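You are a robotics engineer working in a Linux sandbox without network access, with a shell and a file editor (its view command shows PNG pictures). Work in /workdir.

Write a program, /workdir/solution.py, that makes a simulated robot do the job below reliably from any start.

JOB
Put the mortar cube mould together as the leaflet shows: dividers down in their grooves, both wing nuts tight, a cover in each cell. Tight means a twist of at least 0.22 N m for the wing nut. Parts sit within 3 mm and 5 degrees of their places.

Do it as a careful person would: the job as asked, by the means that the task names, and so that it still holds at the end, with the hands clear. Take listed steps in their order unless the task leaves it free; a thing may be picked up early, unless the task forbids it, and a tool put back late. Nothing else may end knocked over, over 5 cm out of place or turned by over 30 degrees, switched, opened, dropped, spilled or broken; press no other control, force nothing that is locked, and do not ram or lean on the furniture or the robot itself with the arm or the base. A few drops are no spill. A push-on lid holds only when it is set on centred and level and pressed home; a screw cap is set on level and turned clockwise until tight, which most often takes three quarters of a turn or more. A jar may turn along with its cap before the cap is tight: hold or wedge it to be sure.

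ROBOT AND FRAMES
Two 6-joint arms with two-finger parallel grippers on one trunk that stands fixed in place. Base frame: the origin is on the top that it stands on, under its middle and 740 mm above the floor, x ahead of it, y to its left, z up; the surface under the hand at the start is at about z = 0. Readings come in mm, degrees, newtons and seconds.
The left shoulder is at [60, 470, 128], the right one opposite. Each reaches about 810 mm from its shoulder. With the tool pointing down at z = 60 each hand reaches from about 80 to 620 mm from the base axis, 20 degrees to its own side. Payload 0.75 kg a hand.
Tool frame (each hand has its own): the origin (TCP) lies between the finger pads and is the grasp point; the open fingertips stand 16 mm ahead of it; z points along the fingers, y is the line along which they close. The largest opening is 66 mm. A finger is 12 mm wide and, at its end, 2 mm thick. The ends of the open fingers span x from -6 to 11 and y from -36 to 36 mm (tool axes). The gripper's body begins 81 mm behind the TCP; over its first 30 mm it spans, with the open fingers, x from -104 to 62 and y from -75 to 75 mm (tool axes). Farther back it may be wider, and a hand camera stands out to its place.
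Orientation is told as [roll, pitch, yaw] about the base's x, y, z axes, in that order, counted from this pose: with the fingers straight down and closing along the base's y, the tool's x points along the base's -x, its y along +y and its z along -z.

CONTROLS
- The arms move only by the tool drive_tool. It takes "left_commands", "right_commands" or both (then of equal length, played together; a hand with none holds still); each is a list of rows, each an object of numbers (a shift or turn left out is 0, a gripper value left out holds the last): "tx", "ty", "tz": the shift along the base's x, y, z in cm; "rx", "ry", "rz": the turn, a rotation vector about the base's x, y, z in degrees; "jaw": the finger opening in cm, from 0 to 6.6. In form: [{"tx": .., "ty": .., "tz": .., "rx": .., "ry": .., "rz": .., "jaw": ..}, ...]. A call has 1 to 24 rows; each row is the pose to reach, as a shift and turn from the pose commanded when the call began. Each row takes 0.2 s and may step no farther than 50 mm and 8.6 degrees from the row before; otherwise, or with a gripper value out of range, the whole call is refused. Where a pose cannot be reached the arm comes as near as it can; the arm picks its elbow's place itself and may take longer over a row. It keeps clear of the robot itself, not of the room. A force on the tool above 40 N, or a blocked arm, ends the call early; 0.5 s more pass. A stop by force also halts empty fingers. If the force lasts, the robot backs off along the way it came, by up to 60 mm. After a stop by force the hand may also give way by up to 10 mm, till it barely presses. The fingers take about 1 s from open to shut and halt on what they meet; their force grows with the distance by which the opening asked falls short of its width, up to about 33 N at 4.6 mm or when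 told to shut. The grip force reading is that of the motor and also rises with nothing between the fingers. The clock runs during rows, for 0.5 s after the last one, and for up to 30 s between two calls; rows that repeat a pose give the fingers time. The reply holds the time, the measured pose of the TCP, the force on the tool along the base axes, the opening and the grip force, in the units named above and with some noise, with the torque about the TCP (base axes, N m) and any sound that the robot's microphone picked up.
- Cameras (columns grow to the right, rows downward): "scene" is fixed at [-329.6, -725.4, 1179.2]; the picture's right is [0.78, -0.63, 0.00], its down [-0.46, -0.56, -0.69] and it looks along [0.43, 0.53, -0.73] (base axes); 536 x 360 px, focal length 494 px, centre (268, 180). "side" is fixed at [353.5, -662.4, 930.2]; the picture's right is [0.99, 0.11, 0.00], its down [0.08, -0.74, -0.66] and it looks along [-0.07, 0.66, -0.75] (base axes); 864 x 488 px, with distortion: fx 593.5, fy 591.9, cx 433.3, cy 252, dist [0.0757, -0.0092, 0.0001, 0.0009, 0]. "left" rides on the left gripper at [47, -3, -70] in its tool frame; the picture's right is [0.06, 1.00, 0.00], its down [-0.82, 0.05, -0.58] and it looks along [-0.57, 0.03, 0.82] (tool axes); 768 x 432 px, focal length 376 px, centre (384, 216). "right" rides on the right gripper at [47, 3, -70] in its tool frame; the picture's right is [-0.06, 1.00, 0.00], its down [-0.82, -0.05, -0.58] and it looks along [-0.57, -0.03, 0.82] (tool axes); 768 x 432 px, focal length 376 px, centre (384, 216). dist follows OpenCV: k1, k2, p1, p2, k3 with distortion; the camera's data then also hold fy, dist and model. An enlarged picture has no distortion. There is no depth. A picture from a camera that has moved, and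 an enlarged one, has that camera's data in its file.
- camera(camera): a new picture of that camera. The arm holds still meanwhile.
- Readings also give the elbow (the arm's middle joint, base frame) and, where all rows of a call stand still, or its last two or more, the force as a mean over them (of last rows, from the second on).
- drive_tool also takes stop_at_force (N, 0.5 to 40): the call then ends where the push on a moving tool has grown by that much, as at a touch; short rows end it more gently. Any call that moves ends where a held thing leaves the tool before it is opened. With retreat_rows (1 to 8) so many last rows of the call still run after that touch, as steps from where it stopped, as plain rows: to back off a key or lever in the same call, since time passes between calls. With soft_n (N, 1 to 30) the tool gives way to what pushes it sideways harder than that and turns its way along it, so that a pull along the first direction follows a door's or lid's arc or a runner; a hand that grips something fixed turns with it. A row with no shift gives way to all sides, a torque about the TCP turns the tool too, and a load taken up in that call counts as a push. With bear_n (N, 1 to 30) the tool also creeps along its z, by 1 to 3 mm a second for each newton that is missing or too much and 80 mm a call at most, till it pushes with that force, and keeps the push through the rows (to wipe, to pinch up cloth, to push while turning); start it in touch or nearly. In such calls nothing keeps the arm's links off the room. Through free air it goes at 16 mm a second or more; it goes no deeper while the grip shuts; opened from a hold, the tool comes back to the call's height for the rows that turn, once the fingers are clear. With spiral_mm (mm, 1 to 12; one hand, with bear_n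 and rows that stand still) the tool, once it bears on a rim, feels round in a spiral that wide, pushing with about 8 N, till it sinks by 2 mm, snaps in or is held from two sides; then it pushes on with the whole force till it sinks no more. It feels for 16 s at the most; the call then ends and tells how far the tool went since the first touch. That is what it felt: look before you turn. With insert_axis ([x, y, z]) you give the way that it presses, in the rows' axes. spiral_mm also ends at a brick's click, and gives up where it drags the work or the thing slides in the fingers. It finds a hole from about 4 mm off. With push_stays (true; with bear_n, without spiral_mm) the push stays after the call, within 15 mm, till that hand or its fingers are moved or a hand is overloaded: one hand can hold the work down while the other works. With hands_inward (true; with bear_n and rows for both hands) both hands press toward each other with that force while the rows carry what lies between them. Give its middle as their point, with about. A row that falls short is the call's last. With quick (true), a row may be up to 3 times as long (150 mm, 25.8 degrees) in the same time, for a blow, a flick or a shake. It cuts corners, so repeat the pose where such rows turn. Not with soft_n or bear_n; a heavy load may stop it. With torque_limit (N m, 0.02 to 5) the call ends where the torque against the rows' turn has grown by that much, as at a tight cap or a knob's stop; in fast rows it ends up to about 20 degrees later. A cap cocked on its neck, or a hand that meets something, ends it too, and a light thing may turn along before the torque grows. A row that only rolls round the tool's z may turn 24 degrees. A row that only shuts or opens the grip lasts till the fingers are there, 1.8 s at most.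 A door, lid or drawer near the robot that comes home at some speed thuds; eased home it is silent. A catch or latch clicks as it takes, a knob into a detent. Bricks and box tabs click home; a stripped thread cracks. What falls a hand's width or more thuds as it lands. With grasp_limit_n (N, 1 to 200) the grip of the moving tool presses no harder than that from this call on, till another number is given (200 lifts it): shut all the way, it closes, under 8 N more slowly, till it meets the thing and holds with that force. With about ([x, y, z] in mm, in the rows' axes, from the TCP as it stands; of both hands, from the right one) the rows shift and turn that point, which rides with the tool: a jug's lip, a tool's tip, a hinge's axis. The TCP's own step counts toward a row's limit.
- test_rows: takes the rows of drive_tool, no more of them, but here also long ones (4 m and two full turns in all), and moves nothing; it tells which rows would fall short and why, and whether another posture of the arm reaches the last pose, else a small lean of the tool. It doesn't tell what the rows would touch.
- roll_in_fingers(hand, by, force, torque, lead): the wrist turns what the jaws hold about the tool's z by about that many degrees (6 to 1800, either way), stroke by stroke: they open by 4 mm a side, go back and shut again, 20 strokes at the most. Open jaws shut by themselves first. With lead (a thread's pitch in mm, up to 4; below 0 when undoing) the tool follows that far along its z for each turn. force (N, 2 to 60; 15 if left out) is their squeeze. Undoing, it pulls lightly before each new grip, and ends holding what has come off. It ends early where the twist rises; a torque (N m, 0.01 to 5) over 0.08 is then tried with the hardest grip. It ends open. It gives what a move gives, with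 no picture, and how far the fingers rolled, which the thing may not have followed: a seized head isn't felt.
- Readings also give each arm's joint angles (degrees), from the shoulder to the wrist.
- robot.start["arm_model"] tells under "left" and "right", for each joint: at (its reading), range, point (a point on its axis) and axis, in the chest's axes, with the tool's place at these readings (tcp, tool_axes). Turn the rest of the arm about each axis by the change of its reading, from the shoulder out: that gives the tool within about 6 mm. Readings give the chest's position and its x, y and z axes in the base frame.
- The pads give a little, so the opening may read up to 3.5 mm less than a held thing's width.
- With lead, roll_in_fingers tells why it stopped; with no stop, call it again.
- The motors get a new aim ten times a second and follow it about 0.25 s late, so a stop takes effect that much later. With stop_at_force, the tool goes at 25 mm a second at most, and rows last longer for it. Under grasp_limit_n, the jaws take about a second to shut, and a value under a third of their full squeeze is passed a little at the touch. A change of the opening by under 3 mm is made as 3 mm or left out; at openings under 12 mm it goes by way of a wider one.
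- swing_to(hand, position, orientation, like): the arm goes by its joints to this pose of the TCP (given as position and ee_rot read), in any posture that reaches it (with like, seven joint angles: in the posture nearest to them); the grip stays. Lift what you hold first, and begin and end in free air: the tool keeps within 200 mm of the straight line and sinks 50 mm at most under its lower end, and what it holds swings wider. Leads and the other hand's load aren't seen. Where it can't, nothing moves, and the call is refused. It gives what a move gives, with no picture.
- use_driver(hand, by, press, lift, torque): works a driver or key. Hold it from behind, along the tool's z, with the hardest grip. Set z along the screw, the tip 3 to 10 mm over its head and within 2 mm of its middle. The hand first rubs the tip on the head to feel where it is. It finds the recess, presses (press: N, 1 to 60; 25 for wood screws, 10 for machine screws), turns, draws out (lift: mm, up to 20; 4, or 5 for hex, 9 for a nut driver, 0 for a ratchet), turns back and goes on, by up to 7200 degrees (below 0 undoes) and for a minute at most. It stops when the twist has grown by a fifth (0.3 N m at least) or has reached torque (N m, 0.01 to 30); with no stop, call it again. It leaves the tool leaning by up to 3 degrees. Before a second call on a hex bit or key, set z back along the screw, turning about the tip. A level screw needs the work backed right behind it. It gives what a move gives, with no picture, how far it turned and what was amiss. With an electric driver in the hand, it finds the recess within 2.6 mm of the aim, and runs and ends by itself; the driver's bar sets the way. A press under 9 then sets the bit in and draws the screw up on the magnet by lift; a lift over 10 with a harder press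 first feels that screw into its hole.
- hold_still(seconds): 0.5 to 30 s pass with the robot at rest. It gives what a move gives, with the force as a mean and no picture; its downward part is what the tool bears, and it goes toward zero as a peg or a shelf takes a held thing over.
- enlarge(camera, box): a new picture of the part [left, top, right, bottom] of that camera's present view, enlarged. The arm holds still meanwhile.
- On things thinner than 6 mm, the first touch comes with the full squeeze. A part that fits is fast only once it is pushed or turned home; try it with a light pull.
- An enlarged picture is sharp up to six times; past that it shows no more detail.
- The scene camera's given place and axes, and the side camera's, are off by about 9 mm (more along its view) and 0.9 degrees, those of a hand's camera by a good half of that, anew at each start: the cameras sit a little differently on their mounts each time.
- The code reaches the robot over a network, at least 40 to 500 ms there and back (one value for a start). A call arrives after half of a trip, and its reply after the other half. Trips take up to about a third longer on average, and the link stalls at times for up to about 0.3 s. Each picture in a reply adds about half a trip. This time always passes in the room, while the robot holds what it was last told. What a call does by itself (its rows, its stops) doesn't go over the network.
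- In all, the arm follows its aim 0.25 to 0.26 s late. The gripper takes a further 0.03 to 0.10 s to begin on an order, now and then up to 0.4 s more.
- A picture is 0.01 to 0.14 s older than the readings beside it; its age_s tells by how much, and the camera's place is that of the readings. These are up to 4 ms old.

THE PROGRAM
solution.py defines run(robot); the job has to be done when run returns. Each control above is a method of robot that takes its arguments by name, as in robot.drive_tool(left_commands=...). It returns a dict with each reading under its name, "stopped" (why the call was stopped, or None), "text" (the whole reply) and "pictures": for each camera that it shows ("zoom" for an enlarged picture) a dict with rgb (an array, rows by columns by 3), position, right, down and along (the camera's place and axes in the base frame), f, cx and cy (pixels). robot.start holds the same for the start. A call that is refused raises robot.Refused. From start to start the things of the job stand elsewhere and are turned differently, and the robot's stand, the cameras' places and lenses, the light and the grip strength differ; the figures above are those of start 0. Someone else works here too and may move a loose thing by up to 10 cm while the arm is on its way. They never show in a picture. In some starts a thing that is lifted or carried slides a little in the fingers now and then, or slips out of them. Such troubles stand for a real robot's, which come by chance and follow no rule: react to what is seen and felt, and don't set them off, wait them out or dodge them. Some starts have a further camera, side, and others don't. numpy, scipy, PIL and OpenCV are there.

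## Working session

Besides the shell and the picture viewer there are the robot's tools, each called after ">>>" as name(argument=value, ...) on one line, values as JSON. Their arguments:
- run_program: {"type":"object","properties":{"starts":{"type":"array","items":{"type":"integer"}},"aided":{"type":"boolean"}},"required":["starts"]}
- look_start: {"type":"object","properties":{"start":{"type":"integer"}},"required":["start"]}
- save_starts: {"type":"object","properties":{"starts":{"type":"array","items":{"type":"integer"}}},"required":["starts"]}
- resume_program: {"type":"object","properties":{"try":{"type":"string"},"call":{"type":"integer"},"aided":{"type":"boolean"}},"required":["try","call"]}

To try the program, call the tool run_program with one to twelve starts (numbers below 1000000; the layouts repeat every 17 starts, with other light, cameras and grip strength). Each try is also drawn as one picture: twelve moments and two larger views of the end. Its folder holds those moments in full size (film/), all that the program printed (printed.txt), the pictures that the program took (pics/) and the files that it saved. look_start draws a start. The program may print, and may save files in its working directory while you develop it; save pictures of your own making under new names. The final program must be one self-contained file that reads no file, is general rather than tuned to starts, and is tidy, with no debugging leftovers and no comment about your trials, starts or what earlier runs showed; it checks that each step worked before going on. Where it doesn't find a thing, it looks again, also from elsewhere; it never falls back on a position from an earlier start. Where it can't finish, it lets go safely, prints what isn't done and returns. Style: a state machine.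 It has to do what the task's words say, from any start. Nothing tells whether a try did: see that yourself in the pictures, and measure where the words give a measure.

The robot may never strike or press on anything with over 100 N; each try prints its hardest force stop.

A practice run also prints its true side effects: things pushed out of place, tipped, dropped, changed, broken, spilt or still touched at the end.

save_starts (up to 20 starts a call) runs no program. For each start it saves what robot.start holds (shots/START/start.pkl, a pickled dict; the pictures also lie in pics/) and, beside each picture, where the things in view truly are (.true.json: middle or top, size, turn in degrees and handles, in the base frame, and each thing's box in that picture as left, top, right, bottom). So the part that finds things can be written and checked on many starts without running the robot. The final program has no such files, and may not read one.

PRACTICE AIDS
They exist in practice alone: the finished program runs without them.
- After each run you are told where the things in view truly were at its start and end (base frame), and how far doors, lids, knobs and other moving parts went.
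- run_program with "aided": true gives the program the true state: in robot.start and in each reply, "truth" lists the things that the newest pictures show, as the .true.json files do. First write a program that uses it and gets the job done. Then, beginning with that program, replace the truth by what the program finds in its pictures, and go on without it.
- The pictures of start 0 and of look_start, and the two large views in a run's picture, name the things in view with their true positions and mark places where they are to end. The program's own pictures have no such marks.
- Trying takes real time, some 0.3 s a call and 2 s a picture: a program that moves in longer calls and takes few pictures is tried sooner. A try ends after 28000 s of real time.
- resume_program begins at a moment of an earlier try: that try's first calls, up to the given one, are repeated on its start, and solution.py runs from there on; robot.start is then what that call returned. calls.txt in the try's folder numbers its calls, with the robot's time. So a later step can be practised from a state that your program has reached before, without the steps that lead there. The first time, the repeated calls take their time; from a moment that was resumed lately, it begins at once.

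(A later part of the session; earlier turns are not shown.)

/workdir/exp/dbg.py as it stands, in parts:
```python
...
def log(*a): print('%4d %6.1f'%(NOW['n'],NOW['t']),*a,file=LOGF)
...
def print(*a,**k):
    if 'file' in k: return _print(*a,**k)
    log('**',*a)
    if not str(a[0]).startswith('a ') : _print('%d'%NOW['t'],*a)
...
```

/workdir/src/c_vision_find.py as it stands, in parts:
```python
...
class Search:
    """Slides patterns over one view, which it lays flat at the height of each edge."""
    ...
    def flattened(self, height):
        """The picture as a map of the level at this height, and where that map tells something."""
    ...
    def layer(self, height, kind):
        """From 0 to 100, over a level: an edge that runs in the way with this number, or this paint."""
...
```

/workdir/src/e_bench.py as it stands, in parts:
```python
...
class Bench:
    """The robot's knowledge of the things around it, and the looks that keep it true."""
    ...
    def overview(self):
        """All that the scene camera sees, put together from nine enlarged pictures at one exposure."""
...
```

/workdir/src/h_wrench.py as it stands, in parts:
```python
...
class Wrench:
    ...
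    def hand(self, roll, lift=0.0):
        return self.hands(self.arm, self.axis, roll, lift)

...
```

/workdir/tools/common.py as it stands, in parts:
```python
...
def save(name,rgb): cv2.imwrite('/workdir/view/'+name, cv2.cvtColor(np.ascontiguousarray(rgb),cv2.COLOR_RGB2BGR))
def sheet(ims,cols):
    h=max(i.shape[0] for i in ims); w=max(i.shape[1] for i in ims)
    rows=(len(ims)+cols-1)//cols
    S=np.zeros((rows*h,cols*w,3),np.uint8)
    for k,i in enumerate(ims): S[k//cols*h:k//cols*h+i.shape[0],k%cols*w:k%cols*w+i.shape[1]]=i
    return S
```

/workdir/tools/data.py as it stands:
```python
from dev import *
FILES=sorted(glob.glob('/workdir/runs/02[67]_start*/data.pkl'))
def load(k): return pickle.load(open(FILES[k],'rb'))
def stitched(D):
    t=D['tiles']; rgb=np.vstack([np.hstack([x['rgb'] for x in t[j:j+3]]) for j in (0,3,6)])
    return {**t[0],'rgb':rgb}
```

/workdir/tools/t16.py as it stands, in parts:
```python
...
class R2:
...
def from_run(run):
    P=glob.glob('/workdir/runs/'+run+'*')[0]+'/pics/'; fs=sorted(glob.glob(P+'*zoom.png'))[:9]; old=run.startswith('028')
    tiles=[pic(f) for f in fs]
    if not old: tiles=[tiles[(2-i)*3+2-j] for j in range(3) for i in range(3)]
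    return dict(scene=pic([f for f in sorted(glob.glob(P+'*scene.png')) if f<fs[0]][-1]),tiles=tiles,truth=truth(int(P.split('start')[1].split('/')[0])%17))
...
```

View /workdir/view/a.png

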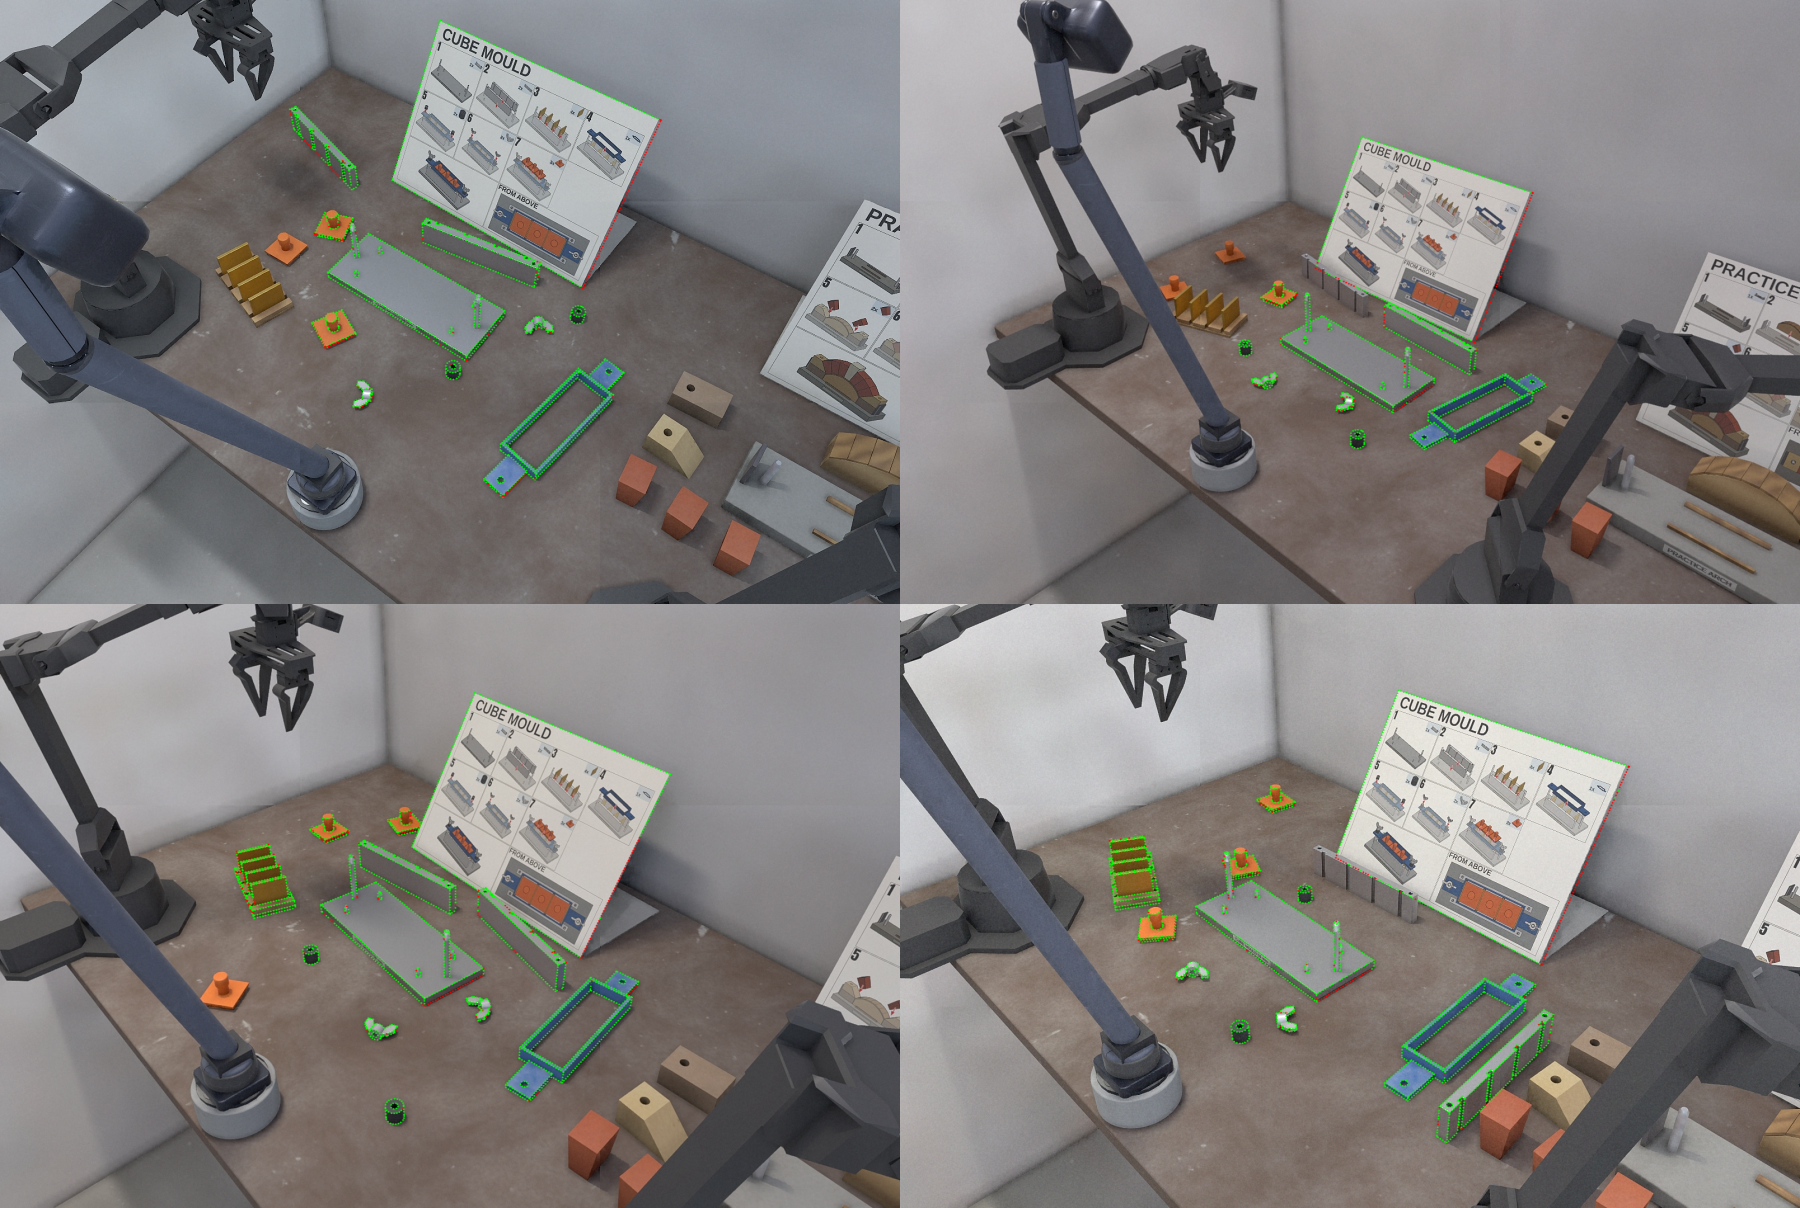

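```bash
cd /workdir/tools && cat > t17.py <<'E'
from t16 import *
ims=[]
for k in ('028_start51','028_start53'):
    D=from_run(k); b=Bench(R2(D))
    for a in b.arms: a.q=a.parked; a.hand.T=a.T
    v=b.overview(); v.bodies=[]; s=Search(v,*b.AREA); im=v.rgb.clip(0,255).astype(np.uint8); im[s.free<100]//=2; ims.append(cv2.resize(im,(900,604)))
    print(s.table,np.exp(s.table))
    c,seen=s.flattened(10); r,g,bl=np.moveaxis(np.log(c+3)-s.table,2,0); n=s.BORDER
    ims.append(cv2.resize(np.dstack([s.layer(10,p)[n:-n,n:-n]*2.5 for p in ('orange','brass','wood')]).astype(np.uint8).transpose(1,0,2)[::-1,::-1],(900,604)))
save('a.png',sheet(ims,2))
E
python t17.py
```

```text
[4.41 4.32 4.29] [82.09 75.41 73.26]
[4.47 4.31 4.26] [87.33 74.6  71.01]
```

View /workdir/view/a.png

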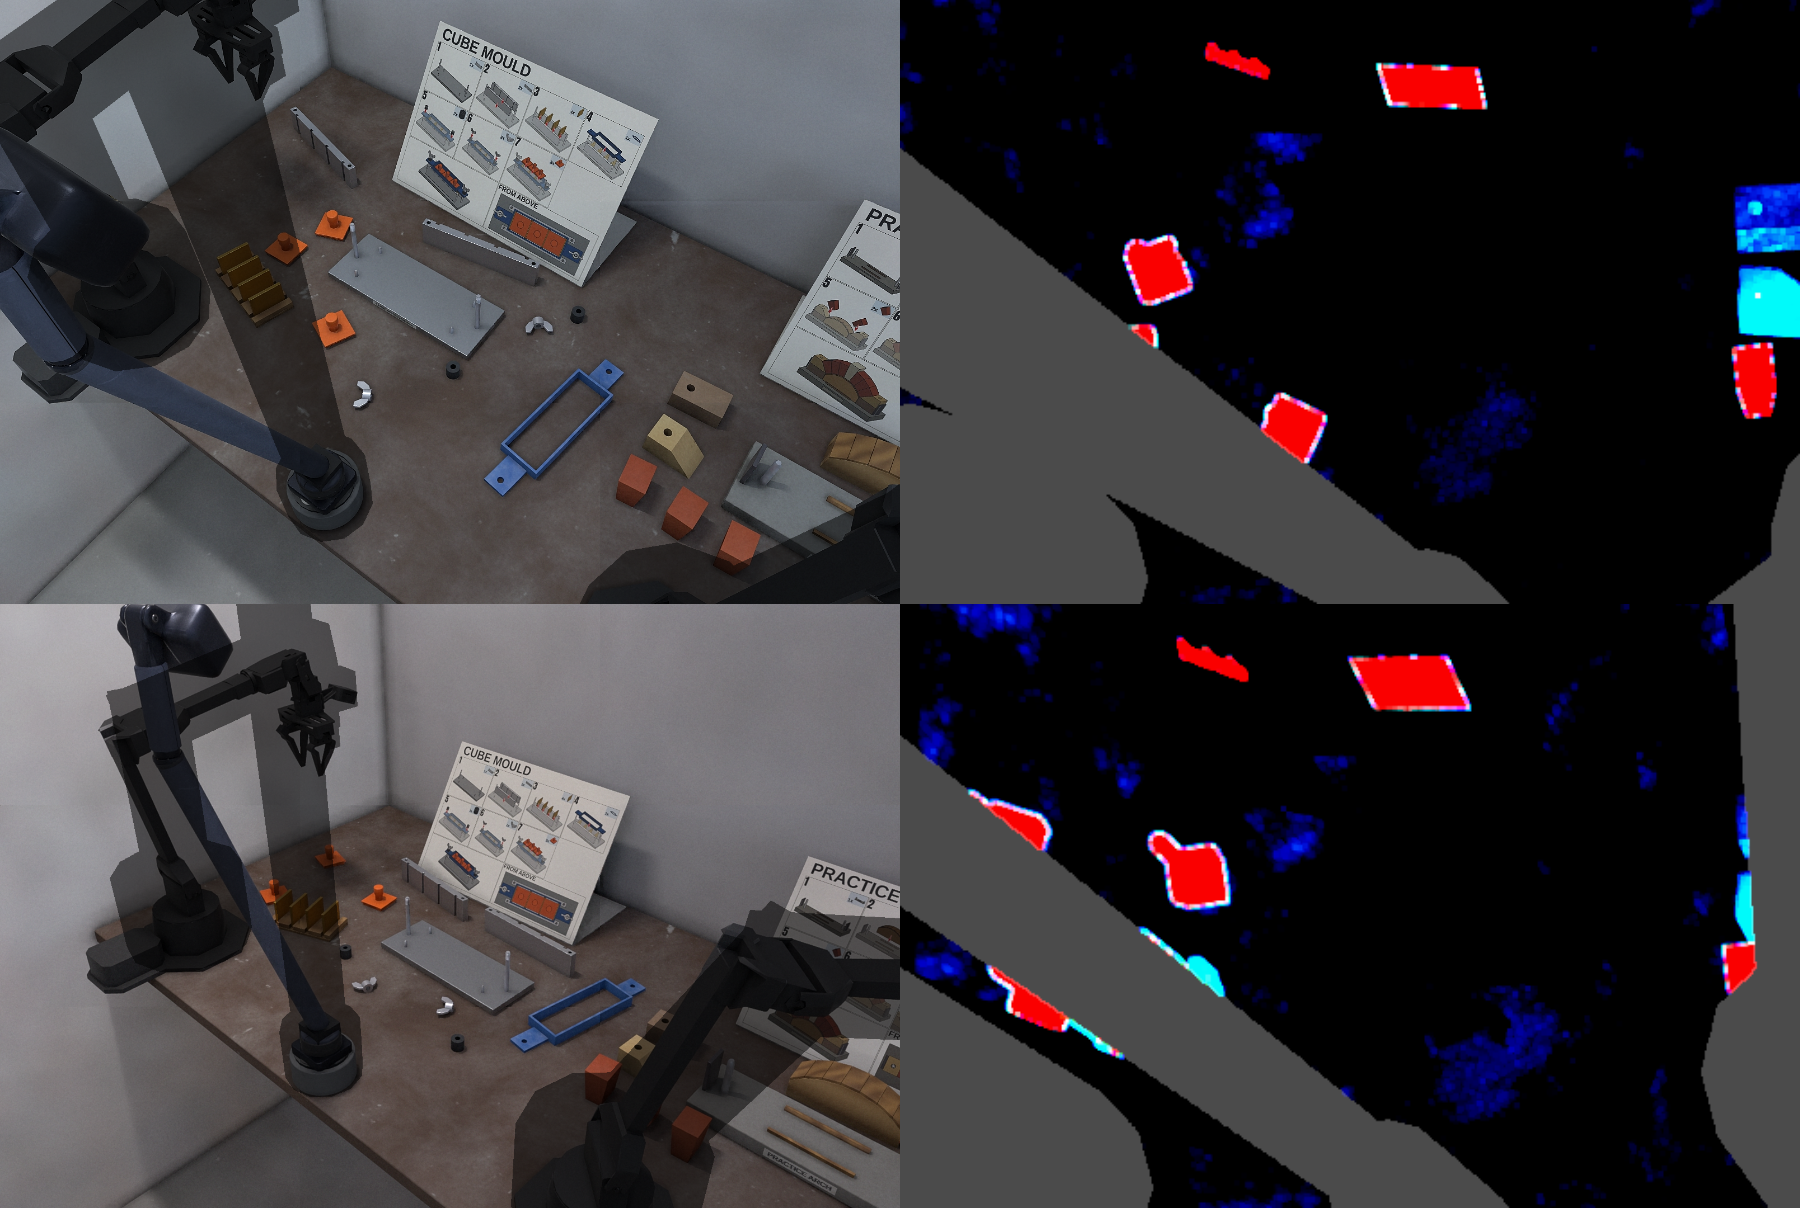

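```bash
cd /workdir && ls && wc -l src/*.py && cat mk.sh
```

```text
backup
exp
mk.sh
pics
runs
shots
solution.py
src
start0
tools
view
  230 src/a_geometry.py
  182 src/b_parts.py
  282 src/c_vision.py
  128 src/c_vision_find.py
  303 src/d_arm.py
  303 src/e_bench.py
  197 src/g_plan.py
   96 src/h_wrench.py
  325 src/i_job.py
 2046 total
#!/bin/bash
# mk.sh [experiment]: builds solution.py
cd /workdir
if [ -z "$1" ]; then cat src/*.py > solution.py; else cat src/*.py exp/hooks.py $(for e in "$@"; do echo exp/$e.py; done) > solution.py; fi
python -m py_compile solution.py && rm -rf __pycache__
```

```bash
cd /workdir && cat src/a_geometry.py src/b_parts.py
```

```text
import copy
import itertools
import re
from enum import Enum, auto

import cv2
import numpy as np
from scipy import ndimage
from scipy.spatial import ConvexHull
from scipy.spatial.transform import Rotation

# ---------------------------------------------------------------- geometry

X, Y, Z = np.eye(3)
DOWN = np.diag([-1.0, 1.0, -1.0])
norm, inv = np.linalg.norm, np.linalg.inv


def unit(v):
    return v / np.maximum(norm(v, axis=-1, keepdims=True), 1e-12)


def turn(vector):
    """Rotation matrix of a rotation vector in degrees."""
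    return cv2.Rodrigues(np.radians(np.asarray(vector, float)))[0]


def turn_of(R):
    """Rotation vector in degrees of a rotation matrix."""
    return Rotation.from_matrix(R[:3, :3]).as_rotvec(degrees=True)


def spin(axis, degrees):
    """Rotation matrices about a unit axis, for one angle or an array of them."""
    x, y, z = axis
    a, K = np.radians(np.asarray(degrees, float))[..., None, None], np.array([[0, -z, y], [z, 0, -x], [-y, x, 0]])
    return np.eye(3) + np.sin(a) * K + (1 - np.cos(a)) * (K @ K)


def frame(p=(0, 0, 0), R=np.eye(3)):
    T = np.zeros(np.broadcast_shapes(np.shape(p)[:-1], R.shape[:-2]) + (4, 4))
    T[..., :3, :3], T[..., :3, 3], T[..., 3, 3] = R, p, 1
    return T


def flat(x, y, yaw, z=0.0):
    return frame((x, y, z), spin(Z, yaw))


def carry(T, points):
    return np.asarray(points, float) @ T[:3, :3].T + T[:3, 3]


def nudge(T, step):
    """T shifted and turned (mm, degrees) in its own axes."""
    return T @ frame(step[:3], turn(step[3:]))


def step_between(A, B):
    D = inv(A) @ B
    return np.r_[D[:3, 3], turn_of(D)]


def shifted(T, v):
    return frame(T[..., :3, 3] + v, T[..., :3, :3])


def yaw_of(T):
    return np.degrees(np.arctan2(T[1, 0], T[0, 0]))


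def angle(a, b):
    return np.degrees(np.arccos(np.clip(unit(a) @ unit(b), -1, 1)))


def wrap(a, period=360):
    return (a + period / 2) % period - period / 2


def corners(low, high):
    return np.array(list(itertools.product(*zip(low, high))), float)


class Solid:
    """A convex body, given by points that span it."""

    def __init__(self, points):
        hull = ConvexHull(points)
        self.points = hull.points[hull.vertices]
        self.triangles = hull.points[hull.simplices]
        self.planes = np.unique(hull.equations.round(5), axis=0)
        self.middle = (self.points.min(0) + self.points.max(0)) / 2
        self.radius = norm(self.points - self.middle, axis=1).max()

    def hides(self, points, eye):
        """Which of the points the body hides from the eye."""
        ray = points - eye
        to_middle = self.middle - eye
        t = np.clip(ray @ to_middle / np.einsum("ij,ij->i", ray, ray), 0, 1)
        near = norm(ray * t[:, None] - to_middle, axis=1) < self.radius
        if near.any():
            start = self.planes[:, :3] @ eye + self.planes[:, 3]
            slope = ray[near] @ self.planes[:, :3].T
            slope[np.abs(slope) < 1e-9] = 1e-9
            t = -start / slope
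            enter = np.where(slope < 0, t, 0).max(1)
            leave = np.where(slope > 0, t, 1).min(1)
            near[near] = np.maximum(enter, 0) < np.minimum(leave, 1)
        return near

    def distance(self, points):
        return (points @ self.planes[:, :3].T + self.planes[:, 3]).max(-1)

    def skin(self, spacing):
        """Points all over its surface."""
        points = []
        for a, b, c in self.triangles:
            n = int(max(norm(b - a), norm(c - a), norm(c - b)) / spacing) + 1
            u, v = np.triu_indices(n + 1)
            points.append(a + np.outer(u / n, b - a) + np.outer(1 - v / n, c - a))
        points = np.vstack(points)
        return np.vstack([self.points, points[np.unique(np.round(points / spacing), axis=0, return_index=True)[1]]])


class Shape:
    """A rigid part: sampled edges that a camera can see, and convex solids."""

    SPACING = 0.7

    def __init__(self, name, paint, weight=0.0, period=360):
        self.name, self.paint, self.weight, self.period = name, paint, weight, period
        self.runs, self.cones, self.solids = [], [], []

    def _add(self, *columns):
        self.runs.append(np.stack(np.broadcast_arrays(*columns), 1))

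    def edge(self, a, b, n1, n2, hollow=False):
        """A straight edge between two faces with the outward normals n1 and n2."""
        a, b, n1, n2 = (np.asarray(v, float) for v in (a, b, n1, n2))
        length = norm(b - a)
        count = int(length / self.SPACING + 0.618) + 1
        t = (np.arange(count) + 0.5) / count
        for piece in np.array_split(t, int(length / 43.3) + 1):
            self._faces(a + piece[:, None] * (b - a), unit(b - a), n1, n2, hollow)

    def _faces(self, points, tangent, n1, n2, hollow):
        cos = np.sum(n1 * n2, -1, keepdims=True)
        sign = 1 if hollow else -1
        self._add(points, tangent, n1, n2, sign * unit(n2 - cos * n1), sign * unit(n1 - cos * n2))

    def rim(self, x, y, z, r, up=1, bore=False, hollow=False):
        """The circle where a level face meets an upright cylinder or bore."""
        for quarter in np.array_split(np.linspace(0, 2 * np.pi, 64, endpoint=False), 4):
            out = np.c_[np.cos(quarter), np.sin(quarter), 0 * quarter]
            self._faces([x, y, z] + r * out, np.cross(Z, out), Z * up, -out if bore else out, hollow)

    def outline(self, points, normal, depth, skip=(), back=True):
        """Edges of a prism: points go anticlockwise round its face, and it reaches depth behind."""
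        points, normal = np.asarray(points, float), np.asarray(normal, float)
        along = np.roll(points, -1, 0) - points
        out = unit(np.cross(along, normal))
        for k, p in enumerate(points):
            q = p - normal * depth
            if k not in skip:
                self.edge(p, p + along[k], normal, out[k])
                if back:
                    self.edge(q, q + along[k], -normal, out[k])
                if (k - 1) % len(points) not in skip:
                    self.edge(p, q, out[k - 1], out[k], np.cross(along[k - 1], along[k]) @ normal < 0)

    def block(self, low, high):
        self.solids.append(Solid(corners(low, high)))

    def box(self, low, high, **how):
        (x0, y0, z0), (x1, y1, z1) = low, high
        self.outline([(x0, y0, z1), (x1, y0, z1), (x1, y1, z1), (x0, y1, z1)], Z, z1 - z0, **how)
        self.block(low, high)

    def cone(self, x, y, z0, r0, z1, r1, seen=True):
        """An upright cylinder or cone, whose outline depends on the view."""
        if seen:
            self.cones.append((x, y, z0, r0, z1, r1))
        a = np.linspace(0, 2 * np.pi, 12, endpoint=False)
        self.solids.append(Solid(np.vstack([np.c_[x + r * np.cos(a), y + r * np.sin(a), z + 0 * a]
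                                            for z, r in ((z0, r0), (z1, r1))])))

    def finish(self, spacing=6.0):
        self.points = np.vstack([s.points for s in self.solids])
        self.middle = (self.points.min(0) + self.points.max(0)) / 2
        self.radius = norm(self.points - self.middle, axis=1).max()
        self.skin = np.vstack([s.skin(spacing) for s in self.solids])
        self.samples = np.concatenate(self.runs + [np.zeros((0, 6, 3))])
        self.run_of = np.repeat(np.arange(len(self.runs)), [len(r) for r in self.runs])
        return self

    def edges_for(self, eye):
        """Samples (point, tangent, two normals, two ways into the faces) and their run numbers."""
        samples, runs, run = [self.samples], [self.run_of], len(self.runs)
        for x, y, z0, r0, z1, r1 in self.cones:
            dx, dy = eye[0] - x, eye[1] - y
            cos = (r0 + (r1 - r0) * (eye[2] - z0) / (z1 - z0)) / max(np.hypot(dx, dy), 1e-6)
            count = int((z1 - z0) / self.SPACING + 0.618) + 1
            t = ((np.arange(count) + 0.5) / count)[:, None]
            for side in (-1, 1) if abs(cos) < 0.9 else ():
                a = np.arctan2(dy, dx) + side * np.arccos(cos)
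                out = np.array([np.cos(a), np.sin(a), 0])
                low, high = [x, y, z0] + r0 * out, [x, y, z1] + r1 * out
                facing = unit(eye - low) * 0.3
                samples.append(np.stack(np.broadcast_arrays(
                    low + t * (high - low), unit(high - low), out + facing, out - facing, -out, -out), 1))
                runs.append(np.full(count, run))
                run += 1
        return np.concatenate(samples), np.concatenate(runs).astype(int)

    def hides(self, points, eye):
        hidden = np.zeros(len(points), bool)
        ray = points - eye
        t = np.clip(ray @ (self.middle - eye) / np.einsum("ij,ij->i", ray, ray), 0, 1)
        near = np.flatnonzero(norm(eye + ray * t[:, None] - self.middle, axis=1) < self.radius)
        for solid in self.solids:
            if len(near):
                behind = solid.hides(points[near], eye)
                hidden[near[behind]] = True
                near = near[~behind]
        return hidden

    def distance(self, points):
        """How far the nearest of the points is from the shape; below 0 inside it."""
        return min(s.distance(points).min() for s in self.solids)


# ---------------------------------------------------------------- the kit and the gripper (mm, N)

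PLATE_TOP, PIN_TOP, STUD_TOP = 14.0, 27.5, 97.0
STUD_X, PIN_X, PIN_Y = 126.0, 99.0, 32.0
GROOVES, CELLS = (-84.0, -28.0, 28.0, 84.0), (-56.0, 0.0, 56.0)
WALL_TOP = PLATE_TOP + 50
LUG_TOP = WALL_TOP + 6
SPACER_TOP = LUG_TOP + 20
RACK_FLOOR, RACK_SLOTS = 6.0, (-54.0, -18.0, 18.0, 54.0)
PLUG = 6.0
THREAD_TOP, PITCH = 96.7, 1.25


def plate_shape():
    s = Shape("plate", "grey", period=180)
    s.box((-144.6, -54.6, 0), (144.6, 54.6, PLATE_TOP))
    for a in (-1, 1):
        s.cone(a * STUD_X, 0, PLATE_TOP, 3.95, STUD_TOP - 2, 3.95)
        s.cone(a * STUD_X, 0, STUD_TOP - 2, 3.95, STUD_TOP, 3.1, seen=False)
        s.rim(a * STUD_X, 0, STUD_TOP, 3.1)
        for y in (-PIN_Y, PIN_Y):
            s.cone(a * PIN_X, y, PLATE_TOP, 2.85, PIN_TOP - 3.5, 2.85)
            s.cone(a * PIN_X, y, PIN_TOP - 3.5, 2.85, PIN_TOP, 1.2)
            s.rim(a * PIN_X, y, PIN_TOP, 1.2)
            s.rim(a * PIN_X, y, PLATE_TOP, 2.85, hollow=True)
    return s.finish()


def wall_shape():
    """Its grooves are on its -y side."""
    s = Shape("wall", "grey", 3.8)
    half, thick, groove, floor = 108, 6.95, 3.6, -3.05
    face = [(-half, -thick)]
    for x in GROOVES:
        face += [(x - groove, -thick), (x - groove, floor), (x + groove, floor), (x + groove, -thick)]
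    face += [(half, -thick)]
    s.outline([(x, y, 50) for x, y in face + [(half, thick), (-half, thick)]], Z, 50)
    s.block((-half, floor, 0), (half, thick, 50))
    for (x0, _), (x1, _) in zip(face[::4], face[1::4]):
        s.block((x0, -thick, 0), (x1, 0, 50))
    for x in (-PIN_X, PIN_X):
        s.rim(x, 0, 50, 3.5, bore=True)
    return s.finish()


def divider_shape():
    s = Shape("divider", "brass", 1.0, 180)
    s.box((-2.85, -28.35, 0), (2.85, 28.35, 50))
    return s.finish()


def collar_shape():
    s = Shape("collar", "blue", 1.5, 180)
    (x0, y0), (x1, y1), top, lug = (85.6, 29.5), (89.45, 33.4), 19.8, 5.8
    s.outline([(-x1, -y1, top), (x1, -y1, top), (x1, y1, top), (-x1, y1, top)], Z, top)
    s.outline([(-x0, -y0, top), (-x0, y0, top), (x0, y0, top), (x0, -y0, top)], Z, top)
    for a in (-1, 1):
        s.block((-x1, a * y0, 0), (x1, a * y1, top))
        s.block((a * x0, -y1, 0), (a * x1, y1, top))
        s.box((a * x1, -a * 18, 0), (a * 141, a * 18, lug), skip=(3,))
        s.rim(a * STUD_X, 0, lug, 4.8, bore=True)
        s.edge((a * x1, -18, lug), (a * x1, 18, lug), Z, a * X, hollow=True)
    return s.finish()


def spacer_shape():
    s = Shape("spacer", "dark", 0.2, 0)
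    s.cone(0, 0, 0, 11, 20, 11)
    for z, up in ((0, -1), (20, 1)):
        s.rim(0, 0, z, 11, up)
        s.rim(0, 0, z, 4.4, up, bore=True)
    return s.finish()


def nut_shape():
    """Its wings stand out along x."""
    s = Shape("wing nut", "grey", 0.3, 180)
    s.cone(0, 0, 0, 9.05, 12.35, 9.05)
    for z, up in ((0, -1), (12.35, 1)):
        s.rim(0, 0, z, 9.05, up)
        s.rim(0, 0, z, 4.25, up, bore=True)
    for a in (-1, 1):
        wing = np.array([(a * x, -a * 2.1, z) for x, z in
                         ((8.85, 3), (15.1, 5.75), (21.85, 14.5), (21.8, 24), (14.1, 24), (7.5, 12.35))])
        s.outline(wing, -a * Y, 4.2, skip=(5,))
        s.solids.append(Solid(np.vstack([wing, wing * [1, -1, 1]])))
    return s.finish()


def cover_shape():
    s = Shape("cover", "orange", 0.4, 90)
    s.box((-23.3, -23.3, 0), (23.3, 23.3, PLUG))
    s.box((-26.7, -26.7, PLUG), (26.7, 26.7, 9.7))
    s.cone(0, 0, 9.7, 8.5, 21, 8.5)
    s.cone(0, 0, 24, 10.2, 38, 10.2)
    s.cone(0, 0, 21, 8.5, 40, 9.5, seen=False)
    s.rim(0, 0, 9.7, 8.5, hollow=True)
    s.rim(0, 0, 39.3, 9.5)
    return s.finish()


def rack_shape():
    s = Shape("rack", "wood", period=180)
    s.box((-70, -34.9, 0), (70, 34.9, 5.5))
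    ends = [-70] + [x + a * 4 for x in RACK_SLOTS for a in (-1, 1)] + [70]
    for x0, x1 in zip(ends[::2], ends[1::2]):
        s.box((x0, -34.9, 5.5), (x1, 34.9, 15.5), back=False)
    return s.finish()


def finger_shape(side):
    """In the tool's axes, with its pad at y = 0."""
    s = Shape("finger", "dark")
    front, back, heel, tip, knuckle = np.array(
        [(9, 0, 16), (-0.7, 0, 16), (-23.2, 6.1, -45), (9.1, 1.9, 16), (18.4, 21.5, -30)]) * [1, side, 1]
    s.edge(front, back, -side * Y, Z)
    s.edge(back, heel, -side * Y, -X)
    s.edge(tip, tip + 0.8 * (knuckle - tip), X, side * Y + 0.3 * Z)
    rest = np.array([(-0.7, 1.9, 16), (-23.2, 28, -45), (18, 2, -45), (18, 28, -45)]) * [1, side, 1]
    s.solids.append(Solid(np.vstack([front, back, heel, tip, knuckle, rest])))
    s.block((-23, side * 5, -78), (23, side * 43, -37))
    return s.finish()


def palm_shape():
    s = Shape("palm", "dark")
    s.block((-26, -76, -115), (31, 76, -74))
    s.block((-106, -24, -150), (-26, 24, -82))
    s.block((31, -16, -92), (63, 16, -58))
    s.block((-36, -40, -235), (36, 40, -115))
    return s.finish(13)


def leaflet_shape():
    """Its foot runs along y, and it leans back along x."""
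    s = Shape("leaflet", "white")
    up, half = np.array([152, 0, 262.5]), 213.3 * Y
    s.outline([half, -half, up - half, up + half], unit(np.cross(up, Y)), 2, back=False)
    for share in np.arange(0, 1, 0.05):
        low, high = share * up, (share + 0.05) * up
        s.solids.append(Solid([p + side * half for p in (low, high, low + 4 * X, high + 4 * X) for side in (-1, 1)]))
    s.solids.append(Solid([p + side * half for p in (4 * X, 190 * X, 40 * Z + 190 * X, 40 * Z + 25 * X) for side in (-1, 1)]))
    return s.finish(40)


def stand_shape():
    """The robot's post and the feet of its arms, with the room that the arms keep from them."""
    s = Shape("stand", "dark")
    s.cone(0, 0, 0, 60, 90, 60, seen=False)
    s.cone(0, 0, 90, 40, 800, 40, seen=False)
    for y in (-470, 470):
        s.cone(60, y, 0, 115, 150, 115, seen=False)
    return s.finish(200)


def limb_shape(length):
    s = Shape("limb", "dark")
    s.block((-45, -45, -40), (45, 45, length + 45))
    return s.finish(200)


def block_shape(low, high):
    s = Shape("block", "dark")
    s.block(low, high)
    return s.finish(500)


PLATE, WALL, DIVIDER, COLLAR = plate_shape(), wall_shape(), divider_shape(), collar_shape()
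SPACER, NUT, COVER, RACK = spacer_shape(), nut_shape(), cover_shape(), rack_shape()
FINGERS, PALM, LIMB = {side: finger_shape(side) for side in (-1, 1)}, palm_shape(), limb_shape(303)
LEAFLET, STAND = leaflet_shape(), stand_shape()
KIT = {PLATE: 1, COLLAR: 1, COVER: 3, RACK: 1, WALL: 2, NUT: 2, SPACER: 2, DIVIDER: 4}
UPRIGHT, LYING = np.eye(4), frame((0, 12, 9), spin(X, 90))
RESTS = {shape: [UPRIGHT] for shape in KIT} | {NUT: [UPRIGHT, LYING]}


def settled(shape, T):
    """The pose that a part takes when it is let go at T on the table, and the rest that it is then in."""
    rest = max(RESTS[shape], key=lambda rest: rest[2, :3] @ T[2, :3])
    level = T @ inv(rest)
    return flat(*level[:2, 3], yaw_of(level)) @ rest, rest
```

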